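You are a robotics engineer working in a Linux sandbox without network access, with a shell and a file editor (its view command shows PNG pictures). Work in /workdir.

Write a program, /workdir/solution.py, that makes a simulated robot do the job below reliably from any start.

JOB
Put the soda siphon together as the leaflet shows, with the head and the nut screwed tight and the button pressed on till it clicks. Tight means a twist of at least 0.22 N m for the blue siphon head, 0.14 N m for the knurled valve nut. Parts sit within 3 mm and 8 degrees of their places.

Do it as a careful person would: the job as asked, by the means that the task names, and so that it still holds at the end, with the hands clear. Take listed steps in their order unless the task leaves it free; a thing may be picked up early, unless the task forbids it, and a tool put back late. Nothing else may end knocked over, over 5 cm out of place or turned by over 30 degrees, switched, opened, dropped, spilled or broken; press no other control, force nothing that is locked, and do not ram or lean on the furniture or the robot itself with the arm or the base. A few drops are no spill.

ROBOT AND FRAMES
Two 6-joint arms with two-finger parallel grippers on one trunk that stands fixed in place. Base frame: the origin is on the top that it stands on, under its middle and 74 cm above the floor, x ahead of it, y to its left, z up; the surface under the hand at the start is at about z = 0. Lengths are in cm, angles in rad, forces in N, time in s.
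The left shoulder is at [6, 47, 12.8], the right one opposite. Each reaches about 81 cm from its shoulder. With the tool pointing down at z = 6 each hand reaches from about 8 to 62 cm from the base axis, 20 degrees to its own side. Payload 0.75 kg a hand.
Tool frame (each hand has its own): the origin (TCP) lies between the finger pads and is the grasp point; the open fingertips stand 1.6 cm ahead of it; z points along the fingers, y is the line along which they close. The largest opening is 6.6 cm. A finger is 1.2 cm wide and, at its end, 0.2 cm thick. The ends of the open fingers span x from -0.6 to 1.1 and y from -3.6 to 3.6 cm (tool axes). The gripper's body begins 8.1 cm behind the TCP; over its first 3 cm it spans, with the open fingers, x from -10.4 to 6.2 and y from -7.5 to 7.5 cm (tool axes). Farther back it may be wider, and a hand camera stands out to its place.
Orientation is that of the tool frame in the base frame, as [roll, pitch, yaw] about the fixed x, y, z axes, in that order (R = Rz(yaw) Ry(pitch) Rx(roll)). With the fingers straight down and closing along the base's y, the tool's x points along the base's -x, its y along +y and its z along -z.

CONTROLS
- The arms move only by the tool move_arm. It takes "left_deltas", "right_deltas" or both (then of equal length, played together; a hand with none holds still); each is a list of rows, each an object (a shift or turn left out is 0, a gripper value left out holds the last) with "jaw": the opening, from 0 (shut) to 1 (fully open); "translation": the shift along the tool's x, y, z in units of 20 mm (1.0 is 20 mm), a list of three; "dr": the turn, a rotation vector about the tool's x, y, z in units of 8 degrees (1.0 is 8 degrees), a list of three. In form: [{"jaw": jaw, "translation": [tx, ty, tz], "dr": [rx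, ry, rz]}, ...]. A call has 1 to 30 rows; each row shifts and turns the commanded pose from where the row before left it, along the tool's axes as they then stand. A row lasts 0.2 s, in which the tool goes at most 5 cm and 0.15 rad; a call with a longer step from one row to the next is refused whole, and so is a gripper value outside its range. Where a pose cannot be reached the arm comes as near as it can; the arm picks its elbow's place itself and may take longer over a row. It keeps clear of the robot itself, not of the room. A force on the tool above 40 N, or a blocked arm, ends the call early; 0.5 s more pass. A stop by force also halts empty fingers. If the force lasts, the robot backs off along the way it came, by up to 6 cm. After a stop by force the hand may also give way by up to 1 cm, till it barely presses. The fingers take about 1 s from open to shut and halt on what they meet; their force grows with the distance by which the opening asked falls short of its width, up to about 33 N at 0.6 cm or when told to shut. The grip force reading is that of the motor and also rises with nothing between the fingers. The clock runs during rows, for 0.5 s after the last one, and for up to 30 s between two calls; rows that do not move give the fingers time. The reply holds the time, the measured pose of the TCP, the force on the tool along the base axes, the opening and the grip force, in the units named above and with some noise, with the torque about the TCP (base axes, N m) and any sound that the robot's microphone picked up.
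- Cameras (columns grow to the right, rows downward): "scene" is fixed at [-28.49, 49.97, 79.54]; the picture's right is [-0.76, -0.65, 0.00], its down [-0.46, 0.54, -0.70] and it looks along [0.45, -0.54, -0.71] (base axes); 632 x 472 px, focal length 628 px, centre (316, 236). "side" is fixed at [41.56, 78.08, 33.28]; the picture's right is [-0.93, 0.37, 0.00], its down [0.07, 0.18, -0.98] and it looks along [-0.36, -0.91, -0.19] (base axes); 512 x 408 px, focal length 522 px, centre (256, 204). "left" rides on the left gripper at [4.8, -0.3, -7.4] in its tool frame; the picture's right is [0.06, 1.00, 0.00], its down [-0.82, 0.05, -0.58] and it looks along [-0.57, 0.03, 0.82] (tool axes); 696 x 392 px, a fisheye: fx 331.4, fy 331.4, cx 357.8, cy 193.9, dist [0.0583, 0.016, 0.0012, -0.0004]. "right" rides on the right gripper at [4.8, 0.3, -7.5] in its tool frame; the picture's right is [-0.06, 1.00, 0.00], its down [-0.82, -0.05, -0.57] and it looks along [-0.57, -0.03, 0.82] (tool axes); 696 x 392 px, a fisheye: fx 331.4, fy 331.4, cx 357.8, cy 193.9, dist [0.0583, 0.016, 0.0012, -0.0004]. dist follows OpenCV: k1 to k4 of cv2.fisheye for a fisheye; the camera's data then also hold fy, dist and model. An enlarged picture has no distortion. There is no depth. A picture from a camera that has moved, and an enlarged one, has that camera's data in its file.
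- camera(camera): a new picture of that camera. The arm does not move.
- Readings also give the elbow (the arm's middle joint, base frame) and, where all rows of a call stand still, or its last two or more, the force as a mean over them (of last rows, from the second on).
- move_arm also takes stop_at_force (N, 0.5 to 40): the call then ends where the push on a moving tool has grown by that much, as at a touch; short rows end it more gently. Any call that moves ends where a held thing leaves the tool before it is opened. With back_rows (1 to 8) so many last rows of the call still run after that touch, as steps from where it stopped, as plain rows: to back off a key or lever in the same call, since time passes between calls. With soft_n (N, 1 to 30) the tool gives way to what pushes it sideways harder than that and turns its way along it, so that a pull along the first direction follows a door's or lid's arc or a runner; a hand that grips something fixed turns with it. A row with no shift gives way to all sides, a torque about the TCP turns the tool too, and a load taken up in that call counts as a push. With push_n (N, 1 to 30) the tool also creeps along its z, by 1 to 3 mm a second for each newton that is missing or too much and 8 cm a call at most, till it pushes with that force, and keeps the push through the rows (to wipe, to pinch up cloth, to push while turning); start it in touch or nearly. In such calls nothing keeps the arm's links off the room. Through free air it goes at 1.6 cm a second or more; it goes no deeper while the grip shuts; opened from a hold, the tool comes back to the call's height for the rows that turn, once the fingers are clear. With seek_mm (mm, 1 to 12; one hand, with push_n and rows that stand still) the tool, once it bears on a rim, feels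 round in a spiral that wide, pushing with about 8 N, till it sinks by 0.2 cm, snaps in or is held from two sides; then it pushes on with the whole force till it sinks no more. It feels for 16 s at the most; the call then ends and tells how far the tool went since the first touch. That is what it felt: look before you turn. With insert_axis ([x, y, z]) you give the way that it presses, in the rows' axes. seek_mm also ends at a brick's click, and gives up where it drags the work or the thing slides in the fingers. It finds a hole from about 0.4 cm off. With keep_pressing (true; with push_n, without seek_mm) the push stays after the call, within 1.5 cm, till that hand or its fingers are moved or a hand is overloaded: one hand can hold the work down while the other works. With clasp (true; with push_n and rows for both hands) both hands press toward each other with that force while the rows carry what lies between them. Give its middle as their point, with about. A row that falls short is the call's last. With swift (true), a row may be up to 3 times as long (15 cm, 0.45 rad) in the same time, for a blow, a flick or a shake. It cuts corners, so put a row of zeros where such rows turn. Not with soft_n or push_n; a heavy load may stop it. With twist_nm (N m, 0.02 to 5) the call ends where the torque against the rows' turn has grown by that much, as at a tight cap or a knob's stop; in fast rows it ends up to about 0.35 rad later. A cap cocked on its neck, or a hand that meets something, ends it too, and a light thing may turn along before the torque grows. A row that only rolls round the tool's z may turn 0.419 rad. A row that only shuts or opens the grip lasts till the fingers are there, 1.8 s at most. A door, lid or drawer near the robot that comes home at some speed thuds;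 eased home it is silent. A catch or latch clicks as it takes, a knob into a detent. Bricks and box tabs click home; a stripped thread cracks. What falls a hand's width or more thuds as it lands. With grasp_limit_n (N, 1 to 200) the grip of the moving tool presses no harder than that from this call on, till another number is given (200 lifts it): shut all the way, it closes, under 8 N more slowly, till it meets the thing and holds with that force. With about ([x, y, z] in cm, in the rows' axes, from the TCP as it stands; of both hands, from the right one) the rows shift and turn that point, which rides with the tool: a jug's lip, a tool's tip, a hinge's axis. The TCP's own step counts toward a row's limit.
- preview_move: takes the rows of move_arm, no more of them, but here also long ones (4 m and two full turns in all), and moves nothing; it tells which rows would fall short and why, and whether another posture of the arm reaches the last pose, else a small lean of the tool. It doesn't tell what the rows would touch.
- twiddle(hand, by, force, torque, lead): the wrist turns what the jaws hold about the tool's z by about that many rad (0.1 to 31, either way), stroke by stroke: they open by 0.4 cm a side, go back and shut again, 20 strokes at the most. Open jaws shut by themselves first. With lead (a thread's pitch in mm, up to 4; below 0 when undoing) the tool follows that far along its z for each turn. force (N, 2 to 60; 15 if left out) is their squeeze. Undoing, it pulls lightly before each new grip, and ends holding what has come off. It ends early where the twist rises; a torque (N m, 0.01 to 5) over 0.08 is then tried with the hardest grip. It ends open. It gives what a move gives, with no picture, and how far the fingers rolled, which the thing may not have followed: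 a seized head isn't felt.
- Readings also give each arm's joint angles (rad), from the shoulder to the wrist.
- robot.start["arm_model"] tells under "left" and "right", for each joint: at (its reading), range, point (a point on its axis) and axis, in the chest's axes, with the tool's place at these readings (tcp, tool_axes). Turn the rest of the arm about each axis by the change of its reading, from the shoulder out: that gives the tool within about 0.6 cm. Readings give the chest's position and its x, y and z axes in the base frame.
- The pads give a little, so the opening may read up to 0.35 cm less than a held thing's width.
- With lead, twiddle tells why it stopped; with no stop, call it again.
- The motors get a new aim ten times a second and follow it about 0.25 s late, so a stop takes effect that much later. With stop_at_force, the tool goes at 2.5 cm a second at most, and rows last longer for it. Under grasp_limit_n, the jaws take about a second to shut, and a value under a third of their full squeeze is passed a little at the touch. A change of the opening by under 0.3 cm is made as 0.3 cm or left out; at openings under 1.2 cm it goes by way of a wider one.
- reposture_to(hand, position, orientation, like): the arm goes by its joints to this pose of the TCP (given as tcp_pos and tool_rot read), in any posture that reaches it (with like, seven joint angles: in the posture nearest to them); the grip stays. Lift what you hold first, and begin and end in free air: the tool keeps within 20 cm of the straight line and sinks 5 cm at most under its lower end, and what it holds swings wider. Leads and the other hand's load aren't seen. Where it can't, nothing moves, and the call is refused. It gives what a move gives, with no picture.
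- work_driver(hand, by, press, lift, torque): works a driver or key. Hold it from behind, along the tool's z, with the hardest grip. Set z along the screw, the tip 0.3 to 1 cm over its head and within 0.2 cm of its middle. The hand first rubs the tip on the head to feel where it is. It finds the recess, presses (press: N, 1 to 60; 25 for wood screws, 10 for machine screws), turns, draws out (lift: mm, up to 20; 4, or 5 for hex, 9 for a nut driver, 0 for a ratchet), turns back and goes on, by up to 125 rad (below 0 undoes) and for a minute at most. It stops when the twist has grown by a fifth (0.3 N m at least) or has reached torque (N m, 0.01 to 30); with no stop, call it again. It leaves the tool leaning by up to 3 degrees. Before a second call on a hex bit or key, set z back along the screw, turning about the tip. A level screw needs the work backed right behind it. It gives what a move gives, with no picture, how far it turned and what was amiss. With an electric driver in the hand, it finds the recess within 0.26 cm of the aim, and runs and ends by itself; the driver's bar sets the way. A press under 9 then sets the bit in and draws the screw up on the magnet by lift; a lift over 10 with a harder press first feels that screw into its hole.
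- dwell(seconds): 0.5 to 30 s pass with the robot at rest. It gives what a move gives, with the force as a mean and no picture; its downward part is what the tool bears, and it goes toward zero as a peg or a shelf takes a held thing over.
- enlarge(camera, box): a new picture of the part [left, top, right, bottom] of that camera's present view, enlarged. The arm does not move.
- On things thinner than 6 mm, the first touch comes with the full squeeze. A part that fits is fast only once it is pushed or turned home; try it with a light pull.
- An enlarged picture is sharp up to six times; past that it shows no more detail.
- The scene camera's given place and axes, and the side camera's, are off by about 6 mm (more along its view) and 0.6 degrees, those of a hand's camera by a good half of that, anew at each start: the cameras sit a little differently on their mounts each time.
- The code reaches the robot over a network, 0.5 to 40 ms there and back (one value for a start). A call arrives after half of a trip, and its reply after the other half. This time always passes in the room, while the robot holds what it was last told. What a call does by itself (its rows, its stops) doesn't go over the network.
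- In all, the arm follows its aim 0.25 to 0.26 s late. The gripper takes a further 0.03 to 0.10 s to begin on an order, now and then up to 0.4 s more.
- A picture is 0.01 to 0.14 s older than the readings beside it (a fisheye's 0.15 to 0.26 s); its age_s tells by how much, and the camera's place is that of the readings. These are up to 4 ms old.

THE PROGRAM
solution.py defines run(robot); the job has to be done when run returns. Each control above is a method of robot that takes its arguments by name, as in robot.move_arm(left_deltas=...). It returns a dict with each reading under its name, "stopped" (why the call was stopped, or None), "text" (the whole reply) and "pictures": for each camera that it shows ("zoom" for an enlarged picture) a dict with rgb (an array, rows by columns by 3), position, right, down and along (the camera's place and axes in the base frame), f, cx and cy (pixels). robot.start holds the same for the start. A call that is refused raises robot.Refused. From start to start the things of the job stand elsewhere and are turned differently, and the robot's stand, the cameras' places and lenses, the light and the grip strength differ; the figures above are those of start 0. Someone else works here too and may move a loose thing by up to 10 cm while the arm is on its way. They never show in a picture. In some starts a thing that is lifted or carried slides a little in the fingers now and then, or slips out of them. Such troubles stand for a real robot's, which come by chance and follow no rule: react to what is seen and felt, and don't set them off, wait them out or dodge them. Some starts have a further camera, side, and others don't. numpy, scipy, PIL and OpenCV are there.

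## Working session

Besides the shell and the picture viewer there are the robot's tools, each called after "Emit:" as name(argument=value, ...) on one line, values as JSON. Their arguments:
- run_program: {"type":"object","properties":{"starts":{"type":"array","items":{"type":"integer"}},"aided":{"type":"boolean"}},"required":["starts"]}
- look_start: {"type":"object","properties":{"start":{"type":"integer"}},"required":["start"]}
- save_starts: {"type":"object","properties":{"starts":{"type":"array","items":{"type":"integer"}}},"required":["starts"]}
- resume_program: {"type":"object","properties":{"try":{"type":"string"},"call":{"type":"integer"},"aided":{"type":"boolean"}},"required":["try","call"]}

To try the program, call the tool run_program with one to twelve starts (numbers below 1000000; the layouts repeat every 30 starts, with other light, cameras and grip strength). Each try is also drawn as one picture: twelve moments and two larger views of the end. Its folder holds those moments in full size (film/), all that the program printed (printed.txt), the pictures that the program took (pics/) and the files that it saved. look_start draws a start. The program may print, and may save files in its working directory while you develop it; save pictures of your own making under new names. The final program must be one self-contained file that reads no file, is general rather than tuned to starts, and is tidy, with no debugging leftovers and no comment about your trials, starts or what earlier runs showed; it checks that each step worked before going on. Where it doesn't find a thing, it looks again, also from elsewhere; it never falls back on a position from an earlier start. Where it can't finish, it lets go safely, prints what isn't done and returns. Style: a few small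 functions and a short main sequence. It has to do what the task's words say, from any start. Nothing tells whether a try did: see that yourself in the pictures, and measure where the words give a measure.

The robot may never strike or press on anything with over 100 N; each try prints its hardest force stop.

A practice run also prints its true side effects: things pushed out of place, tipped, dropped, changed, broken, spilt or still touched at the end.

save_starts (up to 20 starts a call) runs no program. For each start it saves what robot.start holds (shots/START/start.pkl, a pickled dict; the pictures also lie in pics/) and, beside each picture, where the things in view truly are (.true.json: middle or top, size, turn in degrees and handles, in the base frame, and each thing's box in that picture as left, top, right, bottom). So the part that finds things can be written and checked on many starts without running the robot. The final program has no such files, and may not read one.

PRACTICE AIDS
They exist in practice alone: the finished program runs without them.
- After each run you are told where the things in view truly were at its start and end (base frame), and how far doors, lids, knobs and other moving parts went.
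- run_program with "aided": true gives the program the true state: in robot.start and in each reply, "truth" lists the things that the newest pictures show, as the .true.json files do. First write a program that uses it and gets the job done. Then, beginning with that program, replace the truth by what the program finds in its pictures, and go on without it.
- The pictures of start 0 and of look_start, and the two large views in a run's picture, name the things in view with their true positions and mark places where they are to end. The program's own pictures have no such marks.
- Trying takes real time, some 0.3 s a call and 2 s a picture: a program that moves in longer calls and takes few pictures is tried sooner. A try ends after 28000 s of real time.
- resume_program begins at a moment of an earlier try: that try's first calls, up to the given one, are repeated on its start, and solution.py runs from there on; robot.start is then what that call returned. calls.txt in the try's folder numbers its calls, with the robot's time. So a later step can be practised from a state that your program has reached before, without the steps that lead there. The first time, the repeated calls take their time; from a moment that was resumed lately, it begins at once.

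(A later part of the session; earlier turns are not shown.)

```bash
cd /workdir && cat src/05_shapes.py src/06_finding.py; cat dev/harness.py; cat ed.py P.sh
```

```text
# ---------------------------------------------------------------- the parts' shapes, and fitting them to pictures

class Shape:
    """A round part. `outline` runs round its section as (radius, height), up the outside and down the
    inside; a third item marks a corner that shows as a line."""

    CELL = 0.02

    def __init__(self, outline):
        self.corners = np.array([c[:2] for c in outline], float)
        self.crease = np.array([len(c) > 2 for c in outline])
        self.sides = np.roll(self.corners, -1, axis=0) - self.corners
        self.normals = unit(self.sides[:, ::-1] * [1, -1])
        self.radius, self.height = self.corners.max(axis=0)
        section = np.zeros((int(self.height / self.CELL) + 5, int(self.radius / self.CELL) + 5), np.uint8)
        corners = self.corners / self.CELL + [0, 2] - [10, 0] * (self.corners[:, :1] == 0)
        cv2.fillPoly(section, [np.round(corners).astype(np.int32)], 1)
        self.section = cv2.erode(section, np.ones((5, 5))) > 0
        slices = np.array_split(section[2:-2], int(np.ceil(self.height / 1.5)))
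        half = self.height / len(slices) / 2
        self.balls = [((2 * k + 1) * half, np.hypot(half, np.nonzero(rows)[1].max() * self.CELL))
                      for k, rows in enumerate(slices)]

    def holds(self, radius, height):
        rows, columns = self.section.shape
        return self.section[np.clip(height / self.CELL + 2.5, 0, rows - 1).astype(int),
                            np.clip(radius / self.CELL + 0.5, 0, columns - 1).astype(int)]

    def edges(self, eye, spacing):
        """Points on the rims and outlines seen from `eye`, and the edges' directions there."""
        points, ways, azimuth, reach = [], [], bearing(eye), np.hypot(eye[0], eye[1]) + 1e-9
        for k, (r, z) in enumerate(self.corners):
            a = np.linspace(-np.pi, np.pi, int(2 * np.pi * np.sqrt(r) / spacing), endpoint=False)
            faces = [nr * (reach * np.cos(a) - r) + nz * (eye[2] - z) > 0 for nr, nz in self.normals[[k - 1, k]]]
            a = a[(faces[0] != faces[1]) | (faces[0] & self.crease[k])] + azimuth
            points.append(np.c_[r * np.cos(a), r * np.sin(a), np.full(len(a), z)])
            ways.append(np.c_[-np.sin(a), np.cos(a), np.zeros(len(a))])
            (nr, nz), (dr, dz) = self.normals[k], self.sides[k]
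            cosine = (r - nz * (eye[2] - z) / nr) / reach if nr > 0.05 else 2
            if abs(cosine) < 1:
                n = int(min(np.hypot(dr, dz), 1.5 * np.sqrt(np.hypot(dr, dz))) / spacing)
                f = (np.arange(n)[:, None] + 0.5) / max(n, 1)
                for a in azimuth + np.arccos(cosine) * np.array([-1, 1]):
                    way = np.array([dr * np.cos(a), dr * np.sin(a), dz])
                    points.append([r * np.cos(a), r * np.sin(a), z] + f * way)
                    ways.append(np.tile(unit(way), (n, 1)))
        return np.vstack(points), np.vstack(ways)


LINE = True
SHAPES = {
    "bottle": Shape([(0, 0), (4.8, 0, LINE), (4.8, 1.7, LINE), (4.65, 1.8), (4.65, 11.6), (4.4, 13.0), (3.6, 14.2),
                     (1.76, 15.3, LINE), (1.76, 17.5, LINE), (1.24, 17.5, LINE), (1.1, 17.3), (1.1, 15.0), (0, 15.0)]),
    "tube": Shape([(0, 0), (0.5, 0, LINE), (0.5, 14.85), (1.05, 15.6), (1.05, 16.05), (1.46, 16.05, LINE),
                   (1.46, 16.5, LINE), (0.61, 16.5), (0.61, 17.4), (0.46, 17.6), (0.33, 17.6, LINE), (0, 17.6)]),
    "seal": Shape([(0.66, 0, LINE), (1.5, 0, LINE), (1.5, 0.9, LINE), (0.66, 0.9, LINE)]),
    "head": Shape([(1.95, 0, LINE), (2.4, 0, LINE), (2.4, 2.6), (2.05, 3.5), (1.75, 5.0), (1.5, 5.45, LINE),
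                   (1.05, 5.45, LINE), (1.05, 6.6, LINE), (0.72, 6.6, LINE), (0.68, 4.2), (0, 4.2),
                   (0, 2.8), (1.85, 2.8)]),
    "pin": Shape([(0, 0), (0.45, 0), (0.56, 0.12), (0.56, 1.95, LINE), (0.3, 1.95), (0.3, 4.5), (0.2, 4.7, LINE),
                  (0, 4.7)]),
    "nut": Shape([(1.15, 0, LINE), (1.56, 0, LINE), (1.56, 1.5, LINE), (1.38, 1.7, LINE), (0.36, 1.7, LINE),
                  (0.36, 1.3), (1.1, 1.3)]),
    "button": Shape([(0.4, 0, LINE), (1.3, 0, LINE), (1.3, 1.3), (1.1, 1.62, LINE), (0, 1.65), (0, 1.0), (0.3, 1.0)]),
}


SPOUT = np.array([(2.6, 4.4), (3.8, 4.4), (4.6, 3.7), (5.3, 2.5)])  # its middle line: radius, height on the head


class Part:
    """A part's place: the middle of its underside, and the way its axis points. `layers` names the part itself
    and what has been fitted onto it, with their heights; `spout` is the way the head's spout points."""

    def __init__(self, name, p, axis=UP, layers=None, spout=None):
        self.name, self.p, self.axis = name, np.array(p, float), unit(np.array(axis, float))
        self.layers, self.spout, self.quality = dict(layers or {name: 0.0}), spout, 0.0
        self.shape = SHAPES[name]

    def at(self, height):
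        return self.p + height * self.axis

    @property
    def height(self):
        return max(level + SHAPES[name].height for name, level in self.layers.items())

    @property
    def middle(self):
        return self.at(self.height / 2)

    @property
    def top(self):
        return self.at(self.height)

    @property
    def tilt(self):
        return np.arccos(np.clip(self.axis[2], -1, 1))

    @property
    def lying(self):
        return 0.5 < self.tilt < 2.6

    @property
    def lowest(self):
        return self.p[2] + (self.shape.corners @ [-np.sin(self.tilt), self.axis[2]]).min()

    def moved(self, R, shift):
        return Part(self.name, R @ self.p + shift, R @ self.axis, self.layers,
                    None if self.spout is None else R @ self.spout)

    def polar(self, points):
        offset = points - self.p
        height = offset @ self.axis
        return np.sqrt(np.maximum(np.sum(offset ** 2, axis=-1) - height ** 2, 0)), height

    def holds(self, points):
        radius, height = self.polar(points)
        return np.any([SHAPES[name].holds(radius, height - level) for name, level in self.layers.items()], axis=0)

    def spout_line(self, way):
        return self.at(self.layers["head"] + SPOUT[:, 1:]) + SPOUT[:, :1] * way

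    def balls(self):
        """Balls (x, y, z, radius) that enclose the part."""
        balls = [[*self.at(level + z), r] for name, level in self.layers.items() for z, r in SHAPES[name].balls]
        if "head" in self.layers:
            ways = circle(self.axis, 10) if self.spout is None else [self.spout]
            balls += [[*point, 1.0] for way in ways for point in self.spout_line(way)[1:]]
        return np.array(balls)

    def edges(self, view, blockers):
        """The part's edges that the view can show: points and their directions."""
        R = np.array([*circle(self.axis, 4)[:2], self.axis]).T
        layers = [(SHAPES[name].edges((view.c - self.at(level)) @ R, 0.07), level) for name, level in self.layers.items()]
        points = np.vstack([self.at(level) + points @ R.T for (points, _), level in layers])
        ways = np.vstack([ways @ R.T for (_, ways), _ in layers])
        uv = view.project(points)
        shown = np.all((uv > 6) & (uv < np.array(view.rgb.shape[1::-1]) - 7), axis=1)
        points, ways = points[shown], ways[shown]
        sight = points[:, None] + unit(view.c - points)[:, None] * np.geomspace(0.06, 14, 80)[:, None]
        hidden = np.any([thing.holds(sight).any(axis=1) for thing in (self, *blockers)], axis=0)
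        return points[~hidden], ways[~hidden]


class Fingers:
    """The room that an arm's fingers take up, a little on the large side."""

    def __init__(self, arm):
        (self.p, self.R), self.opening = arm.pose, arm.opening

    def holds(self, points):
        x, y, z = np.moveaxis((points - self.p) @ self.R, -1, 0)
        back, out = 1.75 - z, np.abs(y) - self.opening / 2
        return (back > 0) & (out > -0.1) & (out < 0.4 + 0.45 * back) & (np.abs(x - 0.25) < 0.75 + 0.2 * back)


def gradients(view):
    if not hasattr(view, "slopes"):
        image = cv2.GaussianBlur(np.log(view.rgb.astype(np.float32) + 25), (0, 0), 1.3)
        view.slopes = [cv2.Sobel(image, cv2.CV_32F, *d, ksize=3, scale=1 / 8) for d in ((1, 0), (0, 1))]
        view.faint = max(3.0 * np.median(np.linalg.norm(view.slopes[0], axis=-1)), 0.004)
    return view.slopes


def edge_maps(view, blur):
    """For eight directions, how clearly an edge faces that way at each pixel (half size)."""
    gx, gy = gradients(view)
    if not hasattr(view, "maps"):
        view.maps = []
        for a in np.arange(8) * np.pi / 8:
            along = np.linalg.norm(gx * np.float32(np.cos(a)) + gy * np.float32(np.sin(a)), axis=-1)
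            across = np.linalg.norm(gy * np.float32(np.cos(a)) - gx * np.float32(np.sin(a)), axis=-1)
            power = np.maximum(along - 1.5 * across - 0.5 * view.faint, 0)
            view.maps.append(cv2.resize(power / (power + 2 * view.faint), None, fx=0.5, fy=0.5,
                                        interpolation=cv2.INTER_AREA))
    return np.array([cv2.GaussianBlur(m, (0, 0), blur) - cv2.GaussianBlur(m, (0, 0), 3 * blur + 2) * 0.7
                     for m in view.maps])


def edge_motion(view, part, pivot, freedom, blockers):
    """The edges' pixels and normals, and how the pixels move with each freedom."""
    points, ways = part.edges(view, blockers)
    distinct = np.sort(np.unique(view.project(points) // 5, axis=0, return_index=True)[1])
    points, ways = points[distinct], ways[distinct]
    uv = view.project(points)
    normals = unit(view.project(points + 0.01 * ways) - uv)[:, ::-1] * [1, -1]
    moves = freedom[:, None, :3] + np.cross(freedom[:, None, 3:], points - pivot)
    return uv, normals, (view.project(points + 0.001 * moves) - uv) / 0.001


def nearest_edges(view, uv, normals, reach):
    """How far along each normal the clearest edge lies, and whether there is one."""
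    steps = np.arange(-reach - 1, reach + 2)
    line = (uv[:, None] + normals[:, None] * steps[:, None]).astype(np.float32)
    gx, gy = (cv2.remap(g, line[..., 0], line[..., 1], cv2.INTER_LINEAR) for g in gradients(view))
    nx, ny = normals.T[:, :, None, None]
    power, across = np.linalg.norm(gx * nx + gy * ny, axis=-1), np.linalg.norm(gx * ny - gy * nx, axis=-1)
    before, here, after = power[:, :-2], power[:, 1:-1], power[:, 2:]
    peaks = (here >= before) & (here > after) & (here > view.faint) & (here > 1.5 * across[:, 1:-1])
    best = np.argmax(peaks * np.sqrt(here) * np.exp(-0.5 * (steps[1:-1] / (0.7 * reach)) ** 2), axis=1)
    pick = np.arange(len(uv)), best
    bend = np.minimum(before[pick] - 2 * here[pick] + after[pick], -1e-6)
    return steps[best + 1] + np.clip((before[pick] - after[pick]) / (2 * bend), -0.5, 0.5), peaks[pick]


def loose(shift, tilt=0.0, R=np.eye(3)):
    """Freedoms for `fit`: how far a part may lie off along, and be turned about, each axis of R."""
    spread = np.r_[np.broadcast_to(shift, 3), np.broadcast_to(tilt, 3)]
    return (np.kron(np.eye(2), R.T) * spread[:, None])[spread > 0]


def fit(view, guess, freedom, blockers=(), pivot=None):
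    """Moves a part within its freedoms till its edges lie on the picture's; `quality` is the share that do."""
    pivot = guess.middle if pivot is None else pivot

    def placed(x):
        motion = x @ freedom
        R = turn(motion[3:])
        return guess.moved(R, pivot - R @ pivot + motion[:3]), pivot + motion[:3]

    def polish(x):
        for reach in (8, 5, 4, 4):
            uv, normals, motion = edge_motion(view, *placed(x), freedom, blockers)
            if len(uv) < 20:
                return 0.0, 0.0, x
            miss, found = nearest_edges(view, uv, normals, reach)
            J, step = np.einsum("knc,nc->nk", motion, normals), np.zeros(len(x))
            for _ in range(4):
                weight = 0.15 * found / (1 + ((miss - J @ step) / (0.3 * reach)) ** 2) ** 2
                step = np.linalg.solve(J.T @ (J * weight[:, None]) + np.eye(len(x)), J.T @ (weight * miss) - x)
            x = x + step
        hits = found * np.exp(-0.5 * ((miss - J @ step) / 2.2) ** 2)
        return hits.mean() - 0.006 * x @ x, hits.mean(), x

    uv, normals, motion = edge_motion(view, guess, pivot, freedom, blockers)
    if len(uv) < 20:
        return placed(np.zeros(len(freedom)))[0]
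    every = slice(None, None, len(uv) // 200 + 1)
    uv, motion, facing = uv[every], motion[:, every], np.round(bearing(normals[every].T) / np.pi * 8).astype(int) % 8
    pixels = np.einsum("knc,lnc->kl", motion, motion) / len(uv)
    random = np.random.default_rng(0)
    trials = np.vstack([np.zeros(len(freedom)), 1.3 * random.standard_normal((4000, len(freedom)))])
    for blur in (3.0, 1.5, 0.8):
        maps = edge_maps(view, blur)
        at = np.round((uv + np.tensordot(trials, motion, 1) - 0.5) / 2).astype(int)
        score = maps[facing, np.clip(at[..., 1], 0, maps.shape[1] - 1), np.clip(at[..., 0], 0, maps.shape[2] - 1)]
        score = score.mean(axis=1) / maps.std() - 0.03 * np.sum(trials ** 2, axis=1)
        best = []
        for x in trials[np.argsort(-score)[:400]]:
            if all((x - b) @ pixels @ (x - b) > 30 for b in best) and len(best) < 4 * blur + 1:
                best.append(x)
        scatter = np.linalg.cholesky(np.linalg.inv(pixels / (2 * blur) ** 2 + 2 * np.eye(len(freedom))))
        trials = np.vstack([best] + [b + random.standard_normal((3000 // len(best), len(b))) @ scatter.T for b in best])
    _, quality, x = max((polish(x) for x in best[:3]), key=lambda result: result[0])
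    part = placed(x)[0]
    part.quality = quality
    return part


# ---------------------------------------------------------------- finding the parts by their colours

def ring(radius, z, n=6):
    return [(radius * np.cos(a), radius * np.sin(a), z) for a in np.arange(n) * 2 * np.pi / n]


# For each part, the colours seen at points round its foot: (toward the camera, sideways, up).
LOOKS = {
    "head": [("blue", ring(1.5, 2.3) + [(0, 0, 2.3)]), ("blue", [(0, 0, 2.3)]), ("wood", ring(7, 2.3))],
    "bottle": [("blue", [(4.8, 0, 0.8), (3.7, 3.1, 0.8), (3.7, -3.1, 0.8), (2, 4.3, 0.8), (2, -4.3, 0.8)]),
               ("pale", [(0, 0, 16.5), (0, 0, 14)]), ("pale", [(0, 2.7, 13.3)]), ("pale", [(0, -2.7, 13.3)]),
               ("no blue", [(6.3, 0, 0), (4.5, 4.5, 0), (4.5, -4.5, 0)])],
    "tube": [("pale", [(0, 0, z) for z in (7, 9, 11)]), ("pale", [(0, 0, z) for z in (13, 15, 16.7)]),
             ("no pale", [(0, y, z) for y in (-1.5, 1.5) for z in (7, 10, 13)]), ("no pale", ring(2, 4))],
    "button": [("deep red", ring(0.7, 1.3)), ("red", [(0, 0, 1.3)]), ("wood", ring(2.6, 0.8))],
    "seal": [("red", ring(1.05, 0.8)), ("no deep red", ring(0.5, 0.8)), ("wood", ring(2.6, 0.4))],
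    "pin": [("brass", [(0, 0, z) for z in (5, 5.6, 6.5, 7.3, 8.1)])],
    "nut": [("pale", ring(0.95, 1.6, 3)), ("pale", ring(-0.95, 1.6, 3)), ("wood", ring(2.8, 0.8, 8))],
}
FALLEN_LOOKS = dict(LOOKS, tube=[("pale", ring(0.6, 1.4) + [(0, 0, 1.4)]), ("no pale", ring(3.2, 1.0, 10))],
                    pin=[("brass", ring(0.3, 0.6) + [(0, 0, 0.6)])])


def learn_colours(arm, views):
    """Notes which pixels the open fingers cover, and how the table's wood looks to this camera."""
    red = np.sort([view.rgb[..., 0] for view in views], axis=0)[-2]
    arm.unhidden = cv2.erode(np.float32(red > 0.55 * np.median(red[:100])), np.ones((7, 7)))
    table = Plan(1.0, (0, -30), (28, 30)).level(0.0)
    arm.wood = np.median(np.vstack([v.sample(chroma(v.rgb), table)[v.sample(arm.unhidden, table) > 0.5]
                                    for v in views]), axis=0)


def colour(view, name):
    """How surely each pixel has a colour, from 0 to 1."""
    if not hasattr(view, "colours"):
        a, b = np.moveaxis(chroma(cv2.GaussianBlur(view.rgb, (0, 0), 0.8)) - view.arm.wood, -1, 0)
        red, blue, brass, grey = (np.clip(x, 0, 1) for x in
                                  ((a - 0.15) / 0.15, (-b - 0.4) / 0.2, (b - 0.15) / 0.2, (-a - 0.1) / 0.1))
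        view.colours = {"red": red, "blue": blue, "brass": brass, "pale": grey * (1 - blue),
                        "deep red": np.clip((a - 0.45) / 0.2, 0, 1), "wood": 1 - np.max([red, blue, brass, grey], axis=0)}
    return 1 - view.colours[name[3:]] if name.startswith("no ") else view.colours[name]


def likeness(views, looks, plan):
    """For each place on the plan, how well the views agree that a thing of these looks stands there."""
    seen, agree = np.zeros((2, len(looks), *plan.x.shape))
    for view in views:
        foot = plan.level(0.0)
        toward = unit((view.c - foot) * [1, 1, 0] + 1e-6)
        sideways = np.cross(UP, toward)
        weight = np.clip(40 / np.linalg.norm(view.c - foot, axis=-1), 0, 1) ** 3
        for k, (name, probes) in enumerate(looks):
            image = np.dstack([view.arm.unhidden, view.arm.unhidden * colour(view, name)])
            total = sum(view.sample(image, foot + x * toward + y * sideways + z * UP) for x, y, z in probes)
            seen[k] += weight * total[..., 0] / len(probes)
            agree[k] += weight * total[..., 1] / len(probes)
    return np.prod(agree / (seen + 0.3), axis=0)


def likely_places(views, looks, plan, count=3):
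    """The best places for a thing of these looks, each with its likeness."""
    score, places = cv2.GaussianBlur(likeness(views, looks, plan), (0, 0), 0.6), []
    for _ in range(count):
        row, column = np.unravel_index(np.argmax(score), score.shape)
        places.append((plan.points([column, row]), score[row, column]))
        score[np.hypot(plan.x - plan.x[row, column], plan.y - plan.y[row, column]) < 3.5] = 0
    return places


# ---- DEV HARNESS
import builtins, pickle, time, traceback
_out = open('out.txt', 'w')
np.set_printoptions(precision=2, suppress=True, linewidth=200)
def log(*a): builtins.print(*a, file=_out, flush=True)
class Proxy:
    def __init__(s, robot):
        s._r = robot; s.start = robot.start; s.Refused = robot.Refused; s.log = [('start', {}, dict(robot.start))]; s.n = 0; s.truth = {}; s.t = 0
        s._t(robot.start)
    def _t(s, r):
        for t in r.get('truth') or []: s.truth[t['name'].split()[-1]] = t
        s.t = r.get('time_s', s.t)
    def __getattr__(s, name):
        f = getattr(s._r, name)
        def g(**k):
            s.n += 1
            try: r = f(**k)
            except s.Refused as e:
                log(f'[{s.n}] REFUSED', name, e); raise
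            r2 = dict(r)
            if r.get('pictures'): r2['pictures'] = {c: {a: b for a, b in p.items() if a != 'rgb'} for c, p in r['pictures'].items()}
            s.log.append((name, dict(k, n=s.n), r2)); s._t(r)
            if r.get('heard'): log(f'[{s.n}] HEARD', r['heard'])
            if r.get('stopped'): log(f'[{s.n}] STOPPED', r['stopped'])
            return r
        return g
job=run
def run(robot):
    global P
    P = Proxy(robot); t0 = time.time()
    try: experiment(P)
    except Exception: log(traceback.format_exc()); builtins.print(traceback.format_exc()[-600:])
    finally:
        pickle.dump(P.log, open('log.pkl', 'wb')); log('wall %.0f s cpu %.0f s' % (time.time() - t0, time.process_time()))
def show(arm, tag=''):
    p, R = arm.pose; pg, Rg = forward(arm.side, arm.goal)
    log(f'[{P.n}]', tag, 'p', p, 'e', p - pg, 'er', np.degrees(turn_vector(R @ Rg.T)), 'lag', np.round((arm.aim - arm.q) * 1000).astype(int), 'F', arm.reply[arm.side + '_force'], 'M', arm.reply[arm.side + '_moment'], 'o', arm.opening, arm.reply[arm.side + '_gripper_force'])
def sub(f,a,b):
    f='/workdir/src/'+f; import glob; f=glob.glob(f+'*')[0]
    s=open(f).read(); assert s.count(a)==1,(f,a,s.count(a)); open(f,'w').write(s.replace(a,b))
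def between(f,a,b,new):
    "replace from the start of a up to the start of b"
    import glob; f=glob.glob('/workdir/src/'+f+'*')[0]
    s=open(f).read(); assert s.count(a)==1,(f,a,s.count(a)); i=s.index(a); j=len(s) if b is None else s.index(b,i+1); open(f,'w').write(s[:i]+new+s[j:])
#!/bin/bash
# offline planning on two cores: P.sh jit first last
cd /workdir; m=$(( ($2+$3)/2 ))
OMP_NUM_THREADS=1 timeout 560 python3 t16.py $1 $(seq $2 $m) > v/p0.txt 2>&1 &
OMP_NUM_THREADS=1 timeout 560 python3 t16.py $1 $(seq $((m+1)) $3) > v/p1.txt 2>&1; wait; cat v/p0.txt v/p1.txt | cut -c1-230
```

```bash
cd /workdir && cat src/07_routes.py; grep -n "def posture" -A22 src/01_kinematics.py; cat t22.py
```

```text
# ---------------------------------------------------------------- keeping clear of things

def balls_along(start, end, radius, spacing=2.5):
    points = np.linspace(start, end, int(np.linalg.norm(np.subtract(end, start)) / spacing) + 2)
    return np.c_[points, np.full(len(points), radius)]


MAST = np.vstack([[0, 0, 2.5, 5.7], [0, 0, 6.5, 4.5], balls_along((0, 0, 8), (-14, 0, 50), 2.5)])
PLINTH = np.vstack([[*(z * UP + 9.3 * way), 2.1] for way in circle(UP, 24) for z in (2.0, 6.5)]
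                   + [[0, 0, 11, 7], balls_along((-9, 0, 2), (-15, 0, 2), 8)])
PLINTHS = np.vstack([PLINTH + [*shoulder[:2], 0, 0] for shoulder in SHOULDER.values()])
FINGER_BOXES = np.array([[(-0.6, -0.8, 0.0), (1.1, 0.8, 1.6)], [(-1.2, -1.6, -2.0), (1.7, 1.6, 0.0)],
                         [(-1.8, -2.4, -4.0), (2.1, 2.4, -2.0)], [(-2.3, -3.2, -6.0), (2.5, 3.2, -4.0)],
                         [(-2.7, -4.0, -8.1), (2.7, 4.0, -6.0)]])  # tool frame, with the fingers shut
BODY_BOXES = np.array([[(-4, -7.5, -11.5), (4, 7.5, -8.1)], [(-4, -4, -23), (4, 4, -8.1)],
                       [(0, -1.7, -9.5), (6.4, 1.7, -6.2)], [(-10.4, -3, -14), (0, 3, -8.1)],
                       [(-13, -3, -15), (0, 3, -10.5)]])
HAND_BOXES = np.vstack([FINGER_BOXES + np.array([[0, -OPEN / 2, 0], [0, OPEN / 2, 0]]), BODY_BOXES])
HAND_MIDDLES, HAND_HALVES = HAND_BOXES.mean(axis=1), np.diff(HAND_BOXES, axis=1)[:, 0] / 2


def arm_balls(arm):
    p, R, joints, _ = chain(arm.side, arm.q)
    return np.vstack([balls_along(joints[1], joints[2], 5, 4), balls_along(joints[2], joints[3], 5, 4),
                      balls_along(joints[3], p, 5, 4), [*(p + R @ [-2, 0, -11]), 11]])


def block_balls(tube, pin):
    """Balls that fill the block in which the dip tube and the pin stand."""
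    R = about_z(bearing(tube - pin))
    return np.array([[*(at_height((tube + pin) / 2, z) + R @ [x, y, 0]), 1.3]
                     for x in np.linspace(-4.8, 4.8, 7) for y in (-1.8, 0, 1.8) for z in (1.0, 3.3)])


def wood_seen(views, plan):
    """For each place on the plan, how many views show it, and how many of them show wood there."""
    return sum(view.sample(np.dstack([view.arm.unhidden, view.arm.unhidden * colour(view, "wood")]), plan.level(0.0))
               for view in views).transpose(2, 0, 1)


def table_end(views, side):
    """How far out to one side the wood goes; a wall may stand there."""
    plan = Plan(1.0, (19, -70), (33, 70.5))
    seen, wood = wood_seen([view for view in views if view.arm.side == side], plan).sum(axis=2)
    out = plan.y[:, 0] * np.sign(SHOULDER[side][1])
    bare = out[(out > 56) & (wood < 0.5 * seen + 0.1)]
    return bare.min() - 1 if len(bare) else 57.0


def leaflet_balls(views):
    """Balls over what hides the wood at the table's far and near side, taken to slope up like the leaflet."""
    plan = Plan(1.0, (-22, -42), (58, 42))
    seen, wood = wood_seen(views, plan)
    covered = ndimage.binary_opening(wood < 0.2 * seen + 0.01, np.ones((14, 4)))
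    depth = np.cumsum(covered & (plan.x > 24), axis=1) + np.cumsum((covered & (plan.x < -6))[:, ::-1], axis=1)[:, ::-1]
    height = np.minimum(1.4 * ndimage.maximum_filter(depth, (3, 1)), 28)
    tops = np.stack([plan.x, plan.y, height - 1.5], axis=-1)[::2][height[::2] > 0]
    tops = tops[np.abs(tops[:, 0] - 15) < 40]
    return np.c_[tops, np.full(len(tops), 1.2)]


def segment_distance(points, start, end):
    along = np.clip((points - start) @ (end - start) / np.sum((end - start) ** 2), 0, 1)
    return np.linalg.norm(points - start - along[:, None] * (end - start), axis=1)


def clearance(arm, q, balls, held=None):
    """The least gap from the arm, and the part in its hand, to the balls, the table and the wall."""
    if q is None:
        return -np.inf
    p, R, joints, _ = chain(arm.side, q)
    balls = balls[np.linalg.norm(balls[:, :3] - (p + joints[3]) / 2, axis=1) < 32]
    local = (balls[:, :3] - p) @ R
    gaps = np.linalg.norm(np.maximum(np.abs(local[:, None] - HAND_MIDDLES) - HAND_HALVES, 0), axis=-1).min(axis=1)
    gaps = np.minimum(gaps, segment_distance(balls[:, :3], joints[2], joints[3]) - 4)
    if held is not None:
        radius, height = held.polar(local)
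        widest = 6.0 if held.name == "head" else held.shape.radius
        beyond = np.maximum([radius - widest, np.abs(height - held.height / 2) - held.height / 2], 0)
        gaps = np.minimum(gaps, np.hypot(*beyond) + 0.7)
    table = (p[2] + HAND_MIDDLES @ R[2] - HAND_HALVES @ np.abs(R[2]))[3:].min()
    wall = arm.wall - max(abs(joints[2, 1]) + 6, abs(joints[3, 1]) + 10, abs(p[1]) + 13)
    return min((gaps - balls[:, 3]).min(initial=9), table, wall)


def leg(side, start, end, speed):
    """Joint angles, row by row, from one stance to another; None if the joints don't allow it."""
    change = end - start
    length = np.linalg.norm([change[0] * max(start[1], end[1]), change[1], change[2]])
    path = []
    for f in eased(max(length / (0.2 * speed), np.hypot(change[0] + change[3], change[4]) / 0.12)):
        q = inverse(side, *stance_pose(side, start + change * f))
        if not within_limits(q) or q[4] < 0.2 or path and np.abs(q - path[-1]).max() > 0.4:
            return None
        path.append(q)
    return path


def raised(side, numbers, z):
    """The stance at least z high, drawn in as far as that needs."""
    numbers = np.array([*numbers[:2], max(z, numbers[2]), *numbers[3:]])
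    while numbers[1] > 15 and posture(side, *stance_pose(side, numbers)) is None:
        numbers[1] -= 2
    return numbers


def detours(side, start, end):
    """Lists of stances to pass on the way, the more direct ones first."""
    random = np.random.default_rng(0)
    yield []
    for z in np.arange(min(start[2], end[2]) + 3, 44, 3):
        up, over = raised(side, start, z), raised(side, end, z)
        yield from ([raised(side, (start + end) / 2, z)], [up], [over], [up, over])
        for _ in range(12):
            aside = raised(side, start + (end - start) * random.random(5) + random.normal(0, [0.2, 8, 0, 0, 0]), z)
            yield from ([aside], [up, aside, over])


def route(arm, p, R, balls, speed):
    """Joint angles, row by row, that take the tool to a pose and keep clear of the balls."""
    side = arm.side
    start, end = stance(side, *forward(side, arm.goal)), stance(side, p, R)
    ends = [clearance(arm, q, balls, arm.held) for q in (arm.goal, inverse(side, p, R))]
    for margin in (2.0, 1.0, 0.3):
        for stops in detours(side, start, end):
            stops = [start, *stops, end]
            legs = [leg(side, a, b, speed) for a, b in zip(stops, stops[1:]) if np.abs(a - b).max() > 1e-6]
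            if None in legs:
                continue
            path = sum(legs, [])
            needs = np.minimum(margin, np.minimum(ends[0] - 0.2 + 0.15 * np.arange(len(path)),
                                                  ends[1] - 0.2 + 0.15 * np.arange(len(path))[::-1]))
            if all(clearance(arm, q, balls, arm.held) > need for q, need in zip(path, needs)):
                return path
    raise Trouble(f"the {side} arm has no clear way to {np.round(p, 1)}")
123:def posture(side, p, R):
124-    """The joint angles for a pose, if it is comfortably within reach and the wrist is well bent."""
125-    q = inverse(side, p, R)
126-    return q if within_limits(q, 0.04) and q[4] > 0.3 and q[2] > 0.6 else None
127-
128-
129-def stance(side, p, R):
130-    """A pose with the fingers closing level, as bearing and distance from the shoulder, height, swivel and lean."""
131-    out, heading = p - SHOULDER[side], bearing(R[:, 1]) - np.pi / 2
132-    lean = np.arctan2(R[:2, 2] @ [np.cos(heading), np.sin(heading)], -R[2, 2])
133-    return np.array([bearing(out), np.hypot(out[0], out[1]), p[2], wrap(heading - bearing(out)), lean])
134-
135-
136-def stance_pose(side, numbers):
137-    direction, distance, z, swivel, lean = numbers
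138-    return at_height(SHOULDER[side], z) + distance * about_z(direction)[:, 0], pointing(direction + swivel, lean)
139-
140-
141-def gravity_torque(side, q):
142-    _, R, points, axes = chain(side, q)
143-    weights = [(7.85, (points[1] + points[2]) / 2, 1), (7.85, (points[2] + points[3]) / 2, 2),
144-               (8.8, points[3] + R @ [-1.0, 0.0, 8.0], 5)]
145-    torque = np.zeros(6)
from off import *
import re
ims=[]
for run in ('026_start73','026_start71','025_start64','025_start65'):
    arms,views,truth=loadck('runs/'+run)
    for l in open(f'runs/{run}/out.txt'):
        if l.startswith('held seal'):
            n=int(l.split()[2]); v=[v for v in views if v.n==n][0]; print(l[:150].strip(),v.opening)
            p,R=v.tool; part=Part('seal',[0,0,1.75],-UP).moved(R,p)
            ims.append(draw(v,[part],[VF(v)])); break
cv2.imwrite('v/a.png',mont(ims,4,360,360))
```

View /workdir/v/a.png

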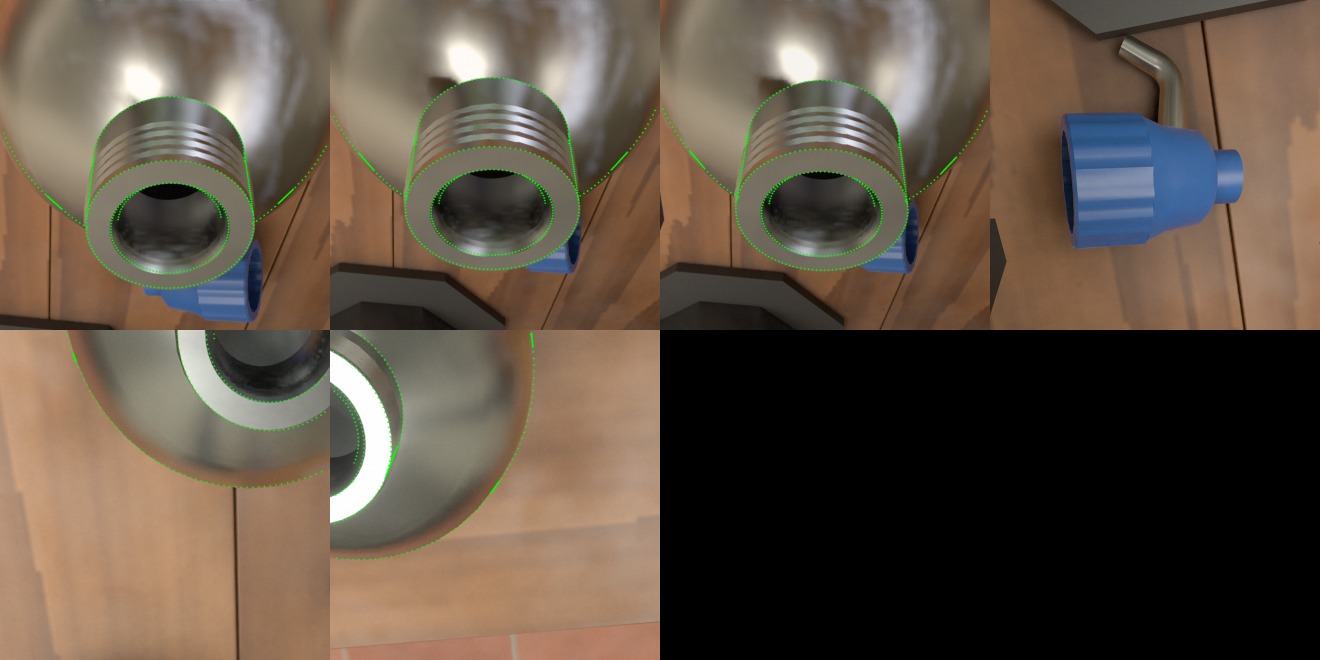

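```bash
cd /workdir && cat t23.py; grep -v "press\|twist" runs/026_start70/out.txt | cut -c1-260 | head -50; echo; grep -v "press\|twist" runs/026_start86/out.txt | cut -c1-260 | head -40
```

```text
from off import *
import re
ims=[]
arms,views,truth=loadck('runs/026_start70')
for n in (71,74,87):
    v=[v for v in views if v.n==n][0]; part=Part('bottle',[10.6,-12.0,0]); f=refit(v,part,[VF(v)],.4); print(n,f.p,f.quality,v.c)
    ims.append(draw(v,[f],[VF(v)]))
arms,views,truth=loadck('runs/026_start86')
for v in views:
    if 78<v.n<100 and not v.fisheye and len(ims)<8:
        part=Part('bottle',[4.95,22.07,0]); f=refit(v,part,[VF(v)],.7); print(v.n,f.p,f.quality,v.c); ims.append(draw(v,[f],[VF(v)]))
cv2.imwrite('v/a.png',mont(ims,4,330,330))
rows=[]
for run in glob.glob('runs/02[256]_*'):
    for n,k,r in pickle.load(open(run+'/log.pkl','rb')):
        for s in('left','right'):
            if s+'_deltas' in k and len(k[s+'_deltas'])>4: rows.append((r[s+'_joint angles'][3],np.linalg.norm(r[s+'_force']),3.3<r[s+'_opening']<3.6 and r[s+'_tcp_pos'][2]<21.5))
rows=np.array(rows)
for a in np.arange(.5,2,.15):
    print('%.2f'%a,[ (int(m.sum()),int(rows[m,1].max(initial=0))) for m in ((rows[:,0]>=a)&(rows[:,0]<a+.15)&(rows[:,2]==b) for b in(0,1))],end='; ')
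CHECKPOINT bottle0 call 58 t 109.5
find head 63 [ 17.  -28.5   3.3] [(np.float64(0.76), np.float64(1.9)), (np.float64(0.42), np.float64(1.8)), (np.float64(0.35), np.float64(1.9))]
found head [ 18.18 -27.53   3.25] [-0.88 -0.38 -0.3 ] 0.76 terr [-0.61  1.73  0.65] tilt 105
find bottle 67 [ 10.5 -12.   16. ] [(np.float64(0.84), np.float64(0.0))]
found bottle [ 10.49 -11.81  -0.02] [0. 0. 1.] 0.84 terr [ 0.19  0.29 -0.07] tilt 0
move bottle left (np.float64(-1.4946822682308816), 0.3) [27.25 33.16 17.31] [-0.58 25.36 17.31  0.    0.3 ]
pick bottle 71 left -1.49 0.3 [ 10.68 -12.2    0.13] [ 0.2  -0.39  0.15] 0.52 terr [ 0.38 -0.1   0.08] tilt 0
pick bottle 74 left -1.49 0.3 [ 10.82 -12.36   0.  ] [ 0.34 -0.55  0.02] 0.35 terr [ 0.52 -0.26 -0.05] tilt 0
TROUBLE 74 the bottle is no longer where it was {'bottle': ([10.3, -12.1, 8.8], 0), 'tube': ([21.0, 22.2, 9.2], 0), 'seal': ([10.7, 18.5, 0.5], 0), 'pin': ([21.0, 15.8, 6.4], 0), 'head': ([15.9, -30.5, 1.6], 105), 'nut': ([24.0, 0.0, 0.9], 0), 'button': ([28.0
find bottle 80 [ 10.49 -11.81  15.98] [(np.float64(0.83), np.float64(0.0))]
found bottle [ 10.49 -11.81  -0.05] [0. 0. 1.] 0.83 terr [ 0.19  0.29 -0.1 ] tilt 0
move bottle left (np.float64(-1.4945248595717062), 0.3) [27.25 33.16 17.31] [-0.58 25.36 17.31  0.    0.3 ]
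pick bottle 84 left -1.49 0.3 [ 10.69 -12.07   0.16] [ 0.2  -0.26  0.21] 0.74 terr [0.39 0.03 0.11] tilt 0
pick bottle 87 left -1.49 0.3 [ 10.8  -12.4   -0.02] [ 0.31 -0.58  0.02] 0.36 terr [ 0.5  -0.3  -0.07] tilt 0
TROUBLE 87 the bottle is no longer where it was {'bottle': ([10.3, -12.1, 8.8], 0), 'tube': ([21.0, 22.2, 9.2], 0), 'seal': ([10.7, 18.5, 0.5], 0), 'pin': ([21.0, 15.8, 6.4], 0), 'head': ([15.9, -30.5, 1.6], 105), 'nut': ([24.0, 0.0, 0.9], 0), 'button': ([28.0
find bottle 93 [ 10.49 -11.81  15.95] [(np.float64(0.83), np.float64(0.0))]
found bottle [ 10.55 -11.77  -0.02] [0. 0. 1.] 0.83 terr [ 0.25  0.33 -0.07] tilt 0
move bottle left (np.float64(-1.4935296646385803), 0.3) [27.25 33.16 17.31] [-0.58 25.36 17.31  0.    0.3 ]
pick bottle 97 left -1.49 0.3 [ 10.69 -12.17   0.11] [ 0.14 -0.4   0.12] 0.47 terr [ 0.39 -0.07  0.06] tilt 0
pick bottle 100 left -1.49 0.3 [ 10.66 -12.13   0.22] [ 0.11 -0.36  0.23] 0.59 terr [ 0.36 -0.03  0.17] tilt 0
[104] at grip p [ 10.8  -11.77  17.57] e [0.16 0.07 0.04] er [-0.26 -0.01  0.17] lag [ -1 -46  -4  -2  -1   3] F [1.8, -33.1, 7.1] M [0.0, -0.02, 0.01] o 6.61 0.0
[105] gripped p [ 10.81 -11.71  17.58] e [0.17 0.13 0.06] er [-0.31 -0.18  0.34] lag [ -2 -41 -13   1   4  -1] F [1.4, -22.7, 2.0] M [-0.3, 0.1, -0.01] o 3.48 26.4
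[106] lifted p [ 10.49 -12.05  20.98] e [-0.15 -0.22  0.46] er [-0.6  -0.13 -0.17] lag [  0 -31   9   5 -17  -3] F [-1.1, 34.3, -17.8] M [-0.32, -0.12, 0.06] o 3.48 25.9
[107] STOPPED stopped in row 3 (left hand): the force on the tool passed its limit at 40 N (the readings are from after the stop); the commanded pose is now the measured one
TROUBLE 107 the left arm was stopped: stopped in row 3 (left hand): the force on the tool passed its limit at 40 N (the readings are from after the stop); the commanded pose is now the measured one {'bottle': ([10.3, -11.9, 11.3], 1), 'tube': ([21.0, 22.2, 9.2
[109] STOPPED stopped in row 2 (left hand): the force on the tool passed its limit at 40 N (the readings are from after the stop); the commanded pose is now the measured one
TROUBLE 109 the left arm was stopped: stopped in row 2 (left hand): the force on the tool passed its limit at 40 N (the readings are from after the stop); the commanded pose is now the measured one {'bottle': ([10.4, -12.6, 11.8], 1), 'tube': ([21.0, 22.2, 9.2
[112] STOPPED stopped (left hand): the force on the tool passed its limit at 40 N (the readings are from after the stop); the commanded pose is now the measured one
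[115] put p [ 10.45 -11.85  17.54] e [-0.23 -0.03  0.25] er [-0.03  0.05  0.02] lag [ -8 -48  14   3 -17  -8] F [-0.5, -23.4, 17.7] M [0.52, -0.2, 0.14] o 3.48 26.3
find bottle 123 [ 10.42 -12.17  16.  ] [(np.float64(0.83), np.float64(0.0))]
found bottle [ 10.31 -11.85   0.02] [0. 0. 1.] 0.83 terr [ 0.21  0.35 -0.03] tilt 0
move bottle left (np.float64(-1.4977487545513994), 0.3) [27.25 33.16 17.31] [-0.58 25.36 17.31  0.    0.3 ]
pick bottle 127 left -1.5 0.3 [ 10.54 -12.44   0.04] [ 0.23 -0.59  0.01] 0.33 terr [ 0.44 -0.24 -0.01] tilt 0
TROUBLE 127 the bottle is no longer where it was {'bottle': ([10.1, -12.2, 8.8], 0), 'tube': ([21.0, 22.2, 9.2], 0), 'seal': ([10.7, 18.5, 0.5], 0), 'pin': ([21.0, 15.8, 6.4], 0), 'head': ([15.9, -30.5, 1.6], 105), 'nut': ([24.0, 0.0, 0.9], 0), 'button': ([28.
find bottle 132 [ 10.31 -11.85  16.02] [(np.float64(0.82), np.float64(0.0))]
found bottle [ 10.34 -11.89  -0.02] [0. 0. 1.] 0.82 terr [ 0.24  0.31 -0.07] tilt 0
move bottle left (np.float64(-1.4971811748249177), 0.3) [27.25 33.16 17.31] [-0.58 25.36 17.31  0.    0.3 ]
pick bottle 136 left -1.5 0.3 [ 10.53 -12.24   0.12] [ 0.19 -0.35  0.14] 0.52 terr [ 0.43 -0.04  0.07] tilt 0
pick bottle 139 left -1.5 0.3 [ 10.67 -12.47  -0.  ] [ 0.33 -0.58  0.02] 0.36 terr [ 0.57 -0.27 -0.05] tilt 0
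TROUBLE 139 the bottle is no longer where it was {'bottle': ([10.1, -12.2, 8.8], 0), 'tube': ([21.0, 22.2, 9.2], 0), 'seal': ([10.7, 18.5, 0.5], 0), 'pin': ([21.0, 15.8, 6.4], 0), 'head': ([15.9, -30.5, 1.6], 105), 'nut': ([24.0, 0.0, 0.9], 0), 'button': ([28.
find bottle 145 [ 10.34 -11.89  15.98] [(np.float64(0.84), np.float64(0.0))]
found bottle [ 10.35 -11.86  -0.02] [0. 0. 1.] 0.84 terr [ 0.25  0.34 -0.07] tilt 0
move bottle left (np.float64(-1.497111195896097), 0.3) [27.25 33.16 17.31] [-0.58 25.36 17.31  0.    0.3 ]
pick bottle 149 left -1.5 0.3 [ 10.51 -12.24   0.12] [ 0.17 -0.37  0.14] 0.53 terr [ 0.41 -0.04  0.07] tilt 0
pick bottle 152 left -1.5 0.3 [ 10.66 -12.41   0.01] [ 0.31 -0.54  0.03] 0.34 terr [ 0.56 -0.21 -0.04] tilt 0
TROUBLE 152 the bottle is no longer where it was {'bottle': ([10.1, -12.2, 8.8], 0), 'tube': ([21.0, 22.2, 9.2], 0), 'seal': ([10.7, 18.5, 0.5], 0), 'pin': ([21.0, 15.8, 6.4], 0), 'head': ([15.9, -30.5, 1.6], 105), 'nut': ([24.0, 0.0, 0.9], 0), 'button': ([28.
find bottle 158 [ 10.35 -11.86  15.98] [(np.float64(0.8), np.float64(0.0))]
found bottle [ 10.33 -11.86  -0.02] [0. 0. 1.] 0.8 terr [ 0.23  0.34 -0.07] tilt 0
move bottle left (np.float64(-1.497349091936691), 0.3) [27.25 33.16 17.31] [-0.58 25.36 17.31  0.    0.3 ]
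pick bottle 162 left -1.5 0.3 [ 10.54 -12.25   0.08] [ 0.21 -0.39  0.1 ] 0.47 terr [ 0.44 -0.05  0.03] tilt 0

CHECKPOINT bottle0 call 58 t 112.3
find head 63 [  9.5 -30.5   3.3] [(np.float64(0.75), np.float64(1.9)), (np.float64(0.46), np.float64(1.8)), (np.float64(0.43), np.float64(1.8))]
found head [ 11.04 -31.11   3.  ] [-0.95  0.12 -0.28] 0.75 terr [-1.01  1.98  0.48] tilt 105
find bottle 68 [ 6. 25. 16.] [(np.float64(0.56), np.float64(0.0))]
found bottle [ 5.98 24.82 -0.04] [0. 0. 1.] 0.56 terr [-1.32  0.22 -0.09] tilt 0
move bottle left (np.float64(-1.5718131996470275), 0) [ 2.  18.  17.2] [-1.71 29.27 17.2   0.    0.  ]
pick bottle 71 left -1.57 0 [ 6.09 24.77 -0.21] [ 0.11 -0.05 -0.17] 0.75 terr [-1.21  0.17 -0.26] tilt 0
pick bottle 74 left -1.57 0 [ 6.08 24.8  -0.22] [ 0.1  -0.02 -0.18] 0.67 terr [-1.22  0.2  -0.27] tilt 0
[75] at grip p [ 6.11 24.76 16.97] e [ 0.03 -0.04 -0.01] er [-0.08 -0.31 -0.36] lag [ 0  3  2  3 -4  5] F [0.0, -2.0, 7.6] M [0.38, -0.07, -0.04] o 6.61 0.0
[76] gripped p [ 6.07 24.76 16.91] e [-0.01 -0.04 -0.07] er [-0.08 -0.23  0.15] lag [ 0  2  0  1 -1 -4] F [0.2, -1.1, 10.7] M [0.39, 0.04, 0.0] o 3.47 33.0
[77] lifted p [ 6.23 24.69 20.  ] e [ 0.15 -0.11  0.02] er [ 0.09  0.12 -0.1 ] lag [  5 -30 -19   1   3   7] F [-0.1, -1.9, -15.4] M [-0.38, -0.13, -0.03] o 3.47 33.2
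[78] STOPPED stopped in row 7 (left hand): the held thing left the tool; the commanded pose is now the measured one
TROUBLE 78 the left arm was stopped: stopped in row 7 (left hand): the held thing left the tool; the commanded pose is now the measured one {'bottle': ([6.2, 21.9, 8.8], 0), 'tube': ([21.0, 22.2, 9.2], 0), 'seal': ([23.1, 3.9, 0.5], 0), 'pin': ([21.0, 15.8, 6.
CHECKPOINT bottle1 call 82 t 162.6
find head 87 [  7.89 -30.72   2.08] [(np.float64(0.78), np.float64(1.8)), (np.float64(0.47), np.float64(1.7)), (np.float64(0.44), np.float64(1.8))]
found head [ 11.11 -31.13   2.97] [-0.96  0.12 -0.26] 0.78 terr [-0.96  1.96  0.53] tilt 105
find bottle 92 [ 2.69 18.47 16.  ] [(np.float64(0.11), np.float64(0.0))]
find bottle 96 [ 2.69 18.47 16.  ] [(np.float64(0.12), np.float64(0.0))]
find bottle 100 [ 2.69 18.47 16.  ] [(np.float64(0.12), np.float64(0.0))]
find bottle 159 [ 4.5 22.  16. ] [(np.float64(0.57), np.float64(0.0))]
found bottle [ 4.9  22.07 -0.06] [0. 0. 1.] 0.57 terr [-1.3   0.17 -0.11] tilt 0
move bottle left (np.float64(-1.614826077536095), 0) [ 2.  18.  17.2] [-1.71 29.27 17.2   0.    0.  ]
pick bottle 162 left -1.61 0 [ 4.95 22.07 -0.21] [ 0.05 -0.   -0.15] 0.71 terr [-1.25  0.17 -0.26] tilt 0
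pick bottle 165 left -1.61 0 [ 4.97 22.08 -0.23] [ 0.07  0.01 -0.16] 0.67 terr [-1.23  0.18 -0.28] tilt 0
[167] at grip p [ 4.94 22.04 16.9 ] e [-0.03 -0.03 -0.07] er [-0.01  0.33  0.01] lag [  6 -21   2  -1  -3   7] F [1.2, -9.9, 3.9] M [0.13, -0.09, -0.03] o 6.61 0.1
[168] gripped p [ 4.95 22.11 16.88] e [-0.02  0.04 -0.09] er [-0.02  0.21  0.02] lag [  5 -19   0   1  -2   5] F [0.2, -13.9, 5.6] M [0.44, 0.0, -0.01] o 3.47 33.2
[169] lifted p [ 4.91 22.02 19.92] e [-0.06 -0.06 -0.05] er [ 0.08 -0.11  0.03] lag [  0 -31 -22  -1   5  -1] F [0.6, -1.2, -15.3] M [-0.41, 0.14, 0.0] o 3.47 33.2
[174] put p [ 1.99 17.97 17.  ] e [-0.01 -0.03 -0.16] er [ 0.2 -0.  -0.2] lag [ 3 -4  1 -3 -4  7] F [0.8, -1.9, 3.1] M [0.33, 0.05, -0.01] o 3.47 33.5
find bottle 181 [ 2.04 17.99 16.  ] [(np.float64(0.56), np.float64(0.0))]
found bottle [ 2.11 18.01 -0.03] [0. 0. 1.] 0.56 terr [-1.19  0.21 -0.08] tilt 0
CHECKPOINT tube0 call 181 t 333.4
find tube 185 [19.5 22.5 16.5] [(np.float64(0.61), np.float64(0.0))]
found tube [19.78 22.37  0.38] [0. 0. 1.] 0.61 terr [-1.22  0.17 -0.02] tilt 0
pick tube 188 left -1.06 0 [19.8  22.35  0.35] [ 0.02 -0.01 -0.04] 0.61 terr [-1.2   0.15 -0.05] tilt 0
pick tube 191 left -1.06 0 [19.83 22.37  0.34] [ 0.05  0.   -0.04] 0.63 terr [-1.17  0.17 -0.06] tilt 0
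[192] at grip p [19.86 22.34 18.81] e [ 0.02 -0.02  0.02] er [-0.01 -0.38 -0.25] lag [ 0  2  1  3 -3 -4] F [2.8, -0.6, 7.3] M [0.26, 0.27, 0.01] o 6.57 0.1
[193] gripped p [19.86 22.35 18.8 ] e [ 0.02 -0.01  0.  ] er [ 0.09 -0.33 -0.25] lag [ 0  1  1  3 -4 -4] F [1.7, -0.6, 10.1] M [0.33, 0.19, -0.03] o 1.04 33.2
[194] lifted p [19.89 22.43 25.26] e [ 0.05  0.06 -0.03] er [-0.03  0.23  0.01] lag [  2   1 -17  -1   4   2] F [-5.4, 10.7, -9.6] M [-0.36, -0.1, -0.02] o 1.04 33.2
CHECKPOINT tube_held call 194 t 349.9
held tube 197 [-0.09  0.09 18.49] [ 0.01  0.   -1.  ] was [ 0.05 -0.1  18.45] [-0.    0.01 -1.  ] 0.84 0.84 terr [-1.21  0.06 -0.26] tilt 1
```

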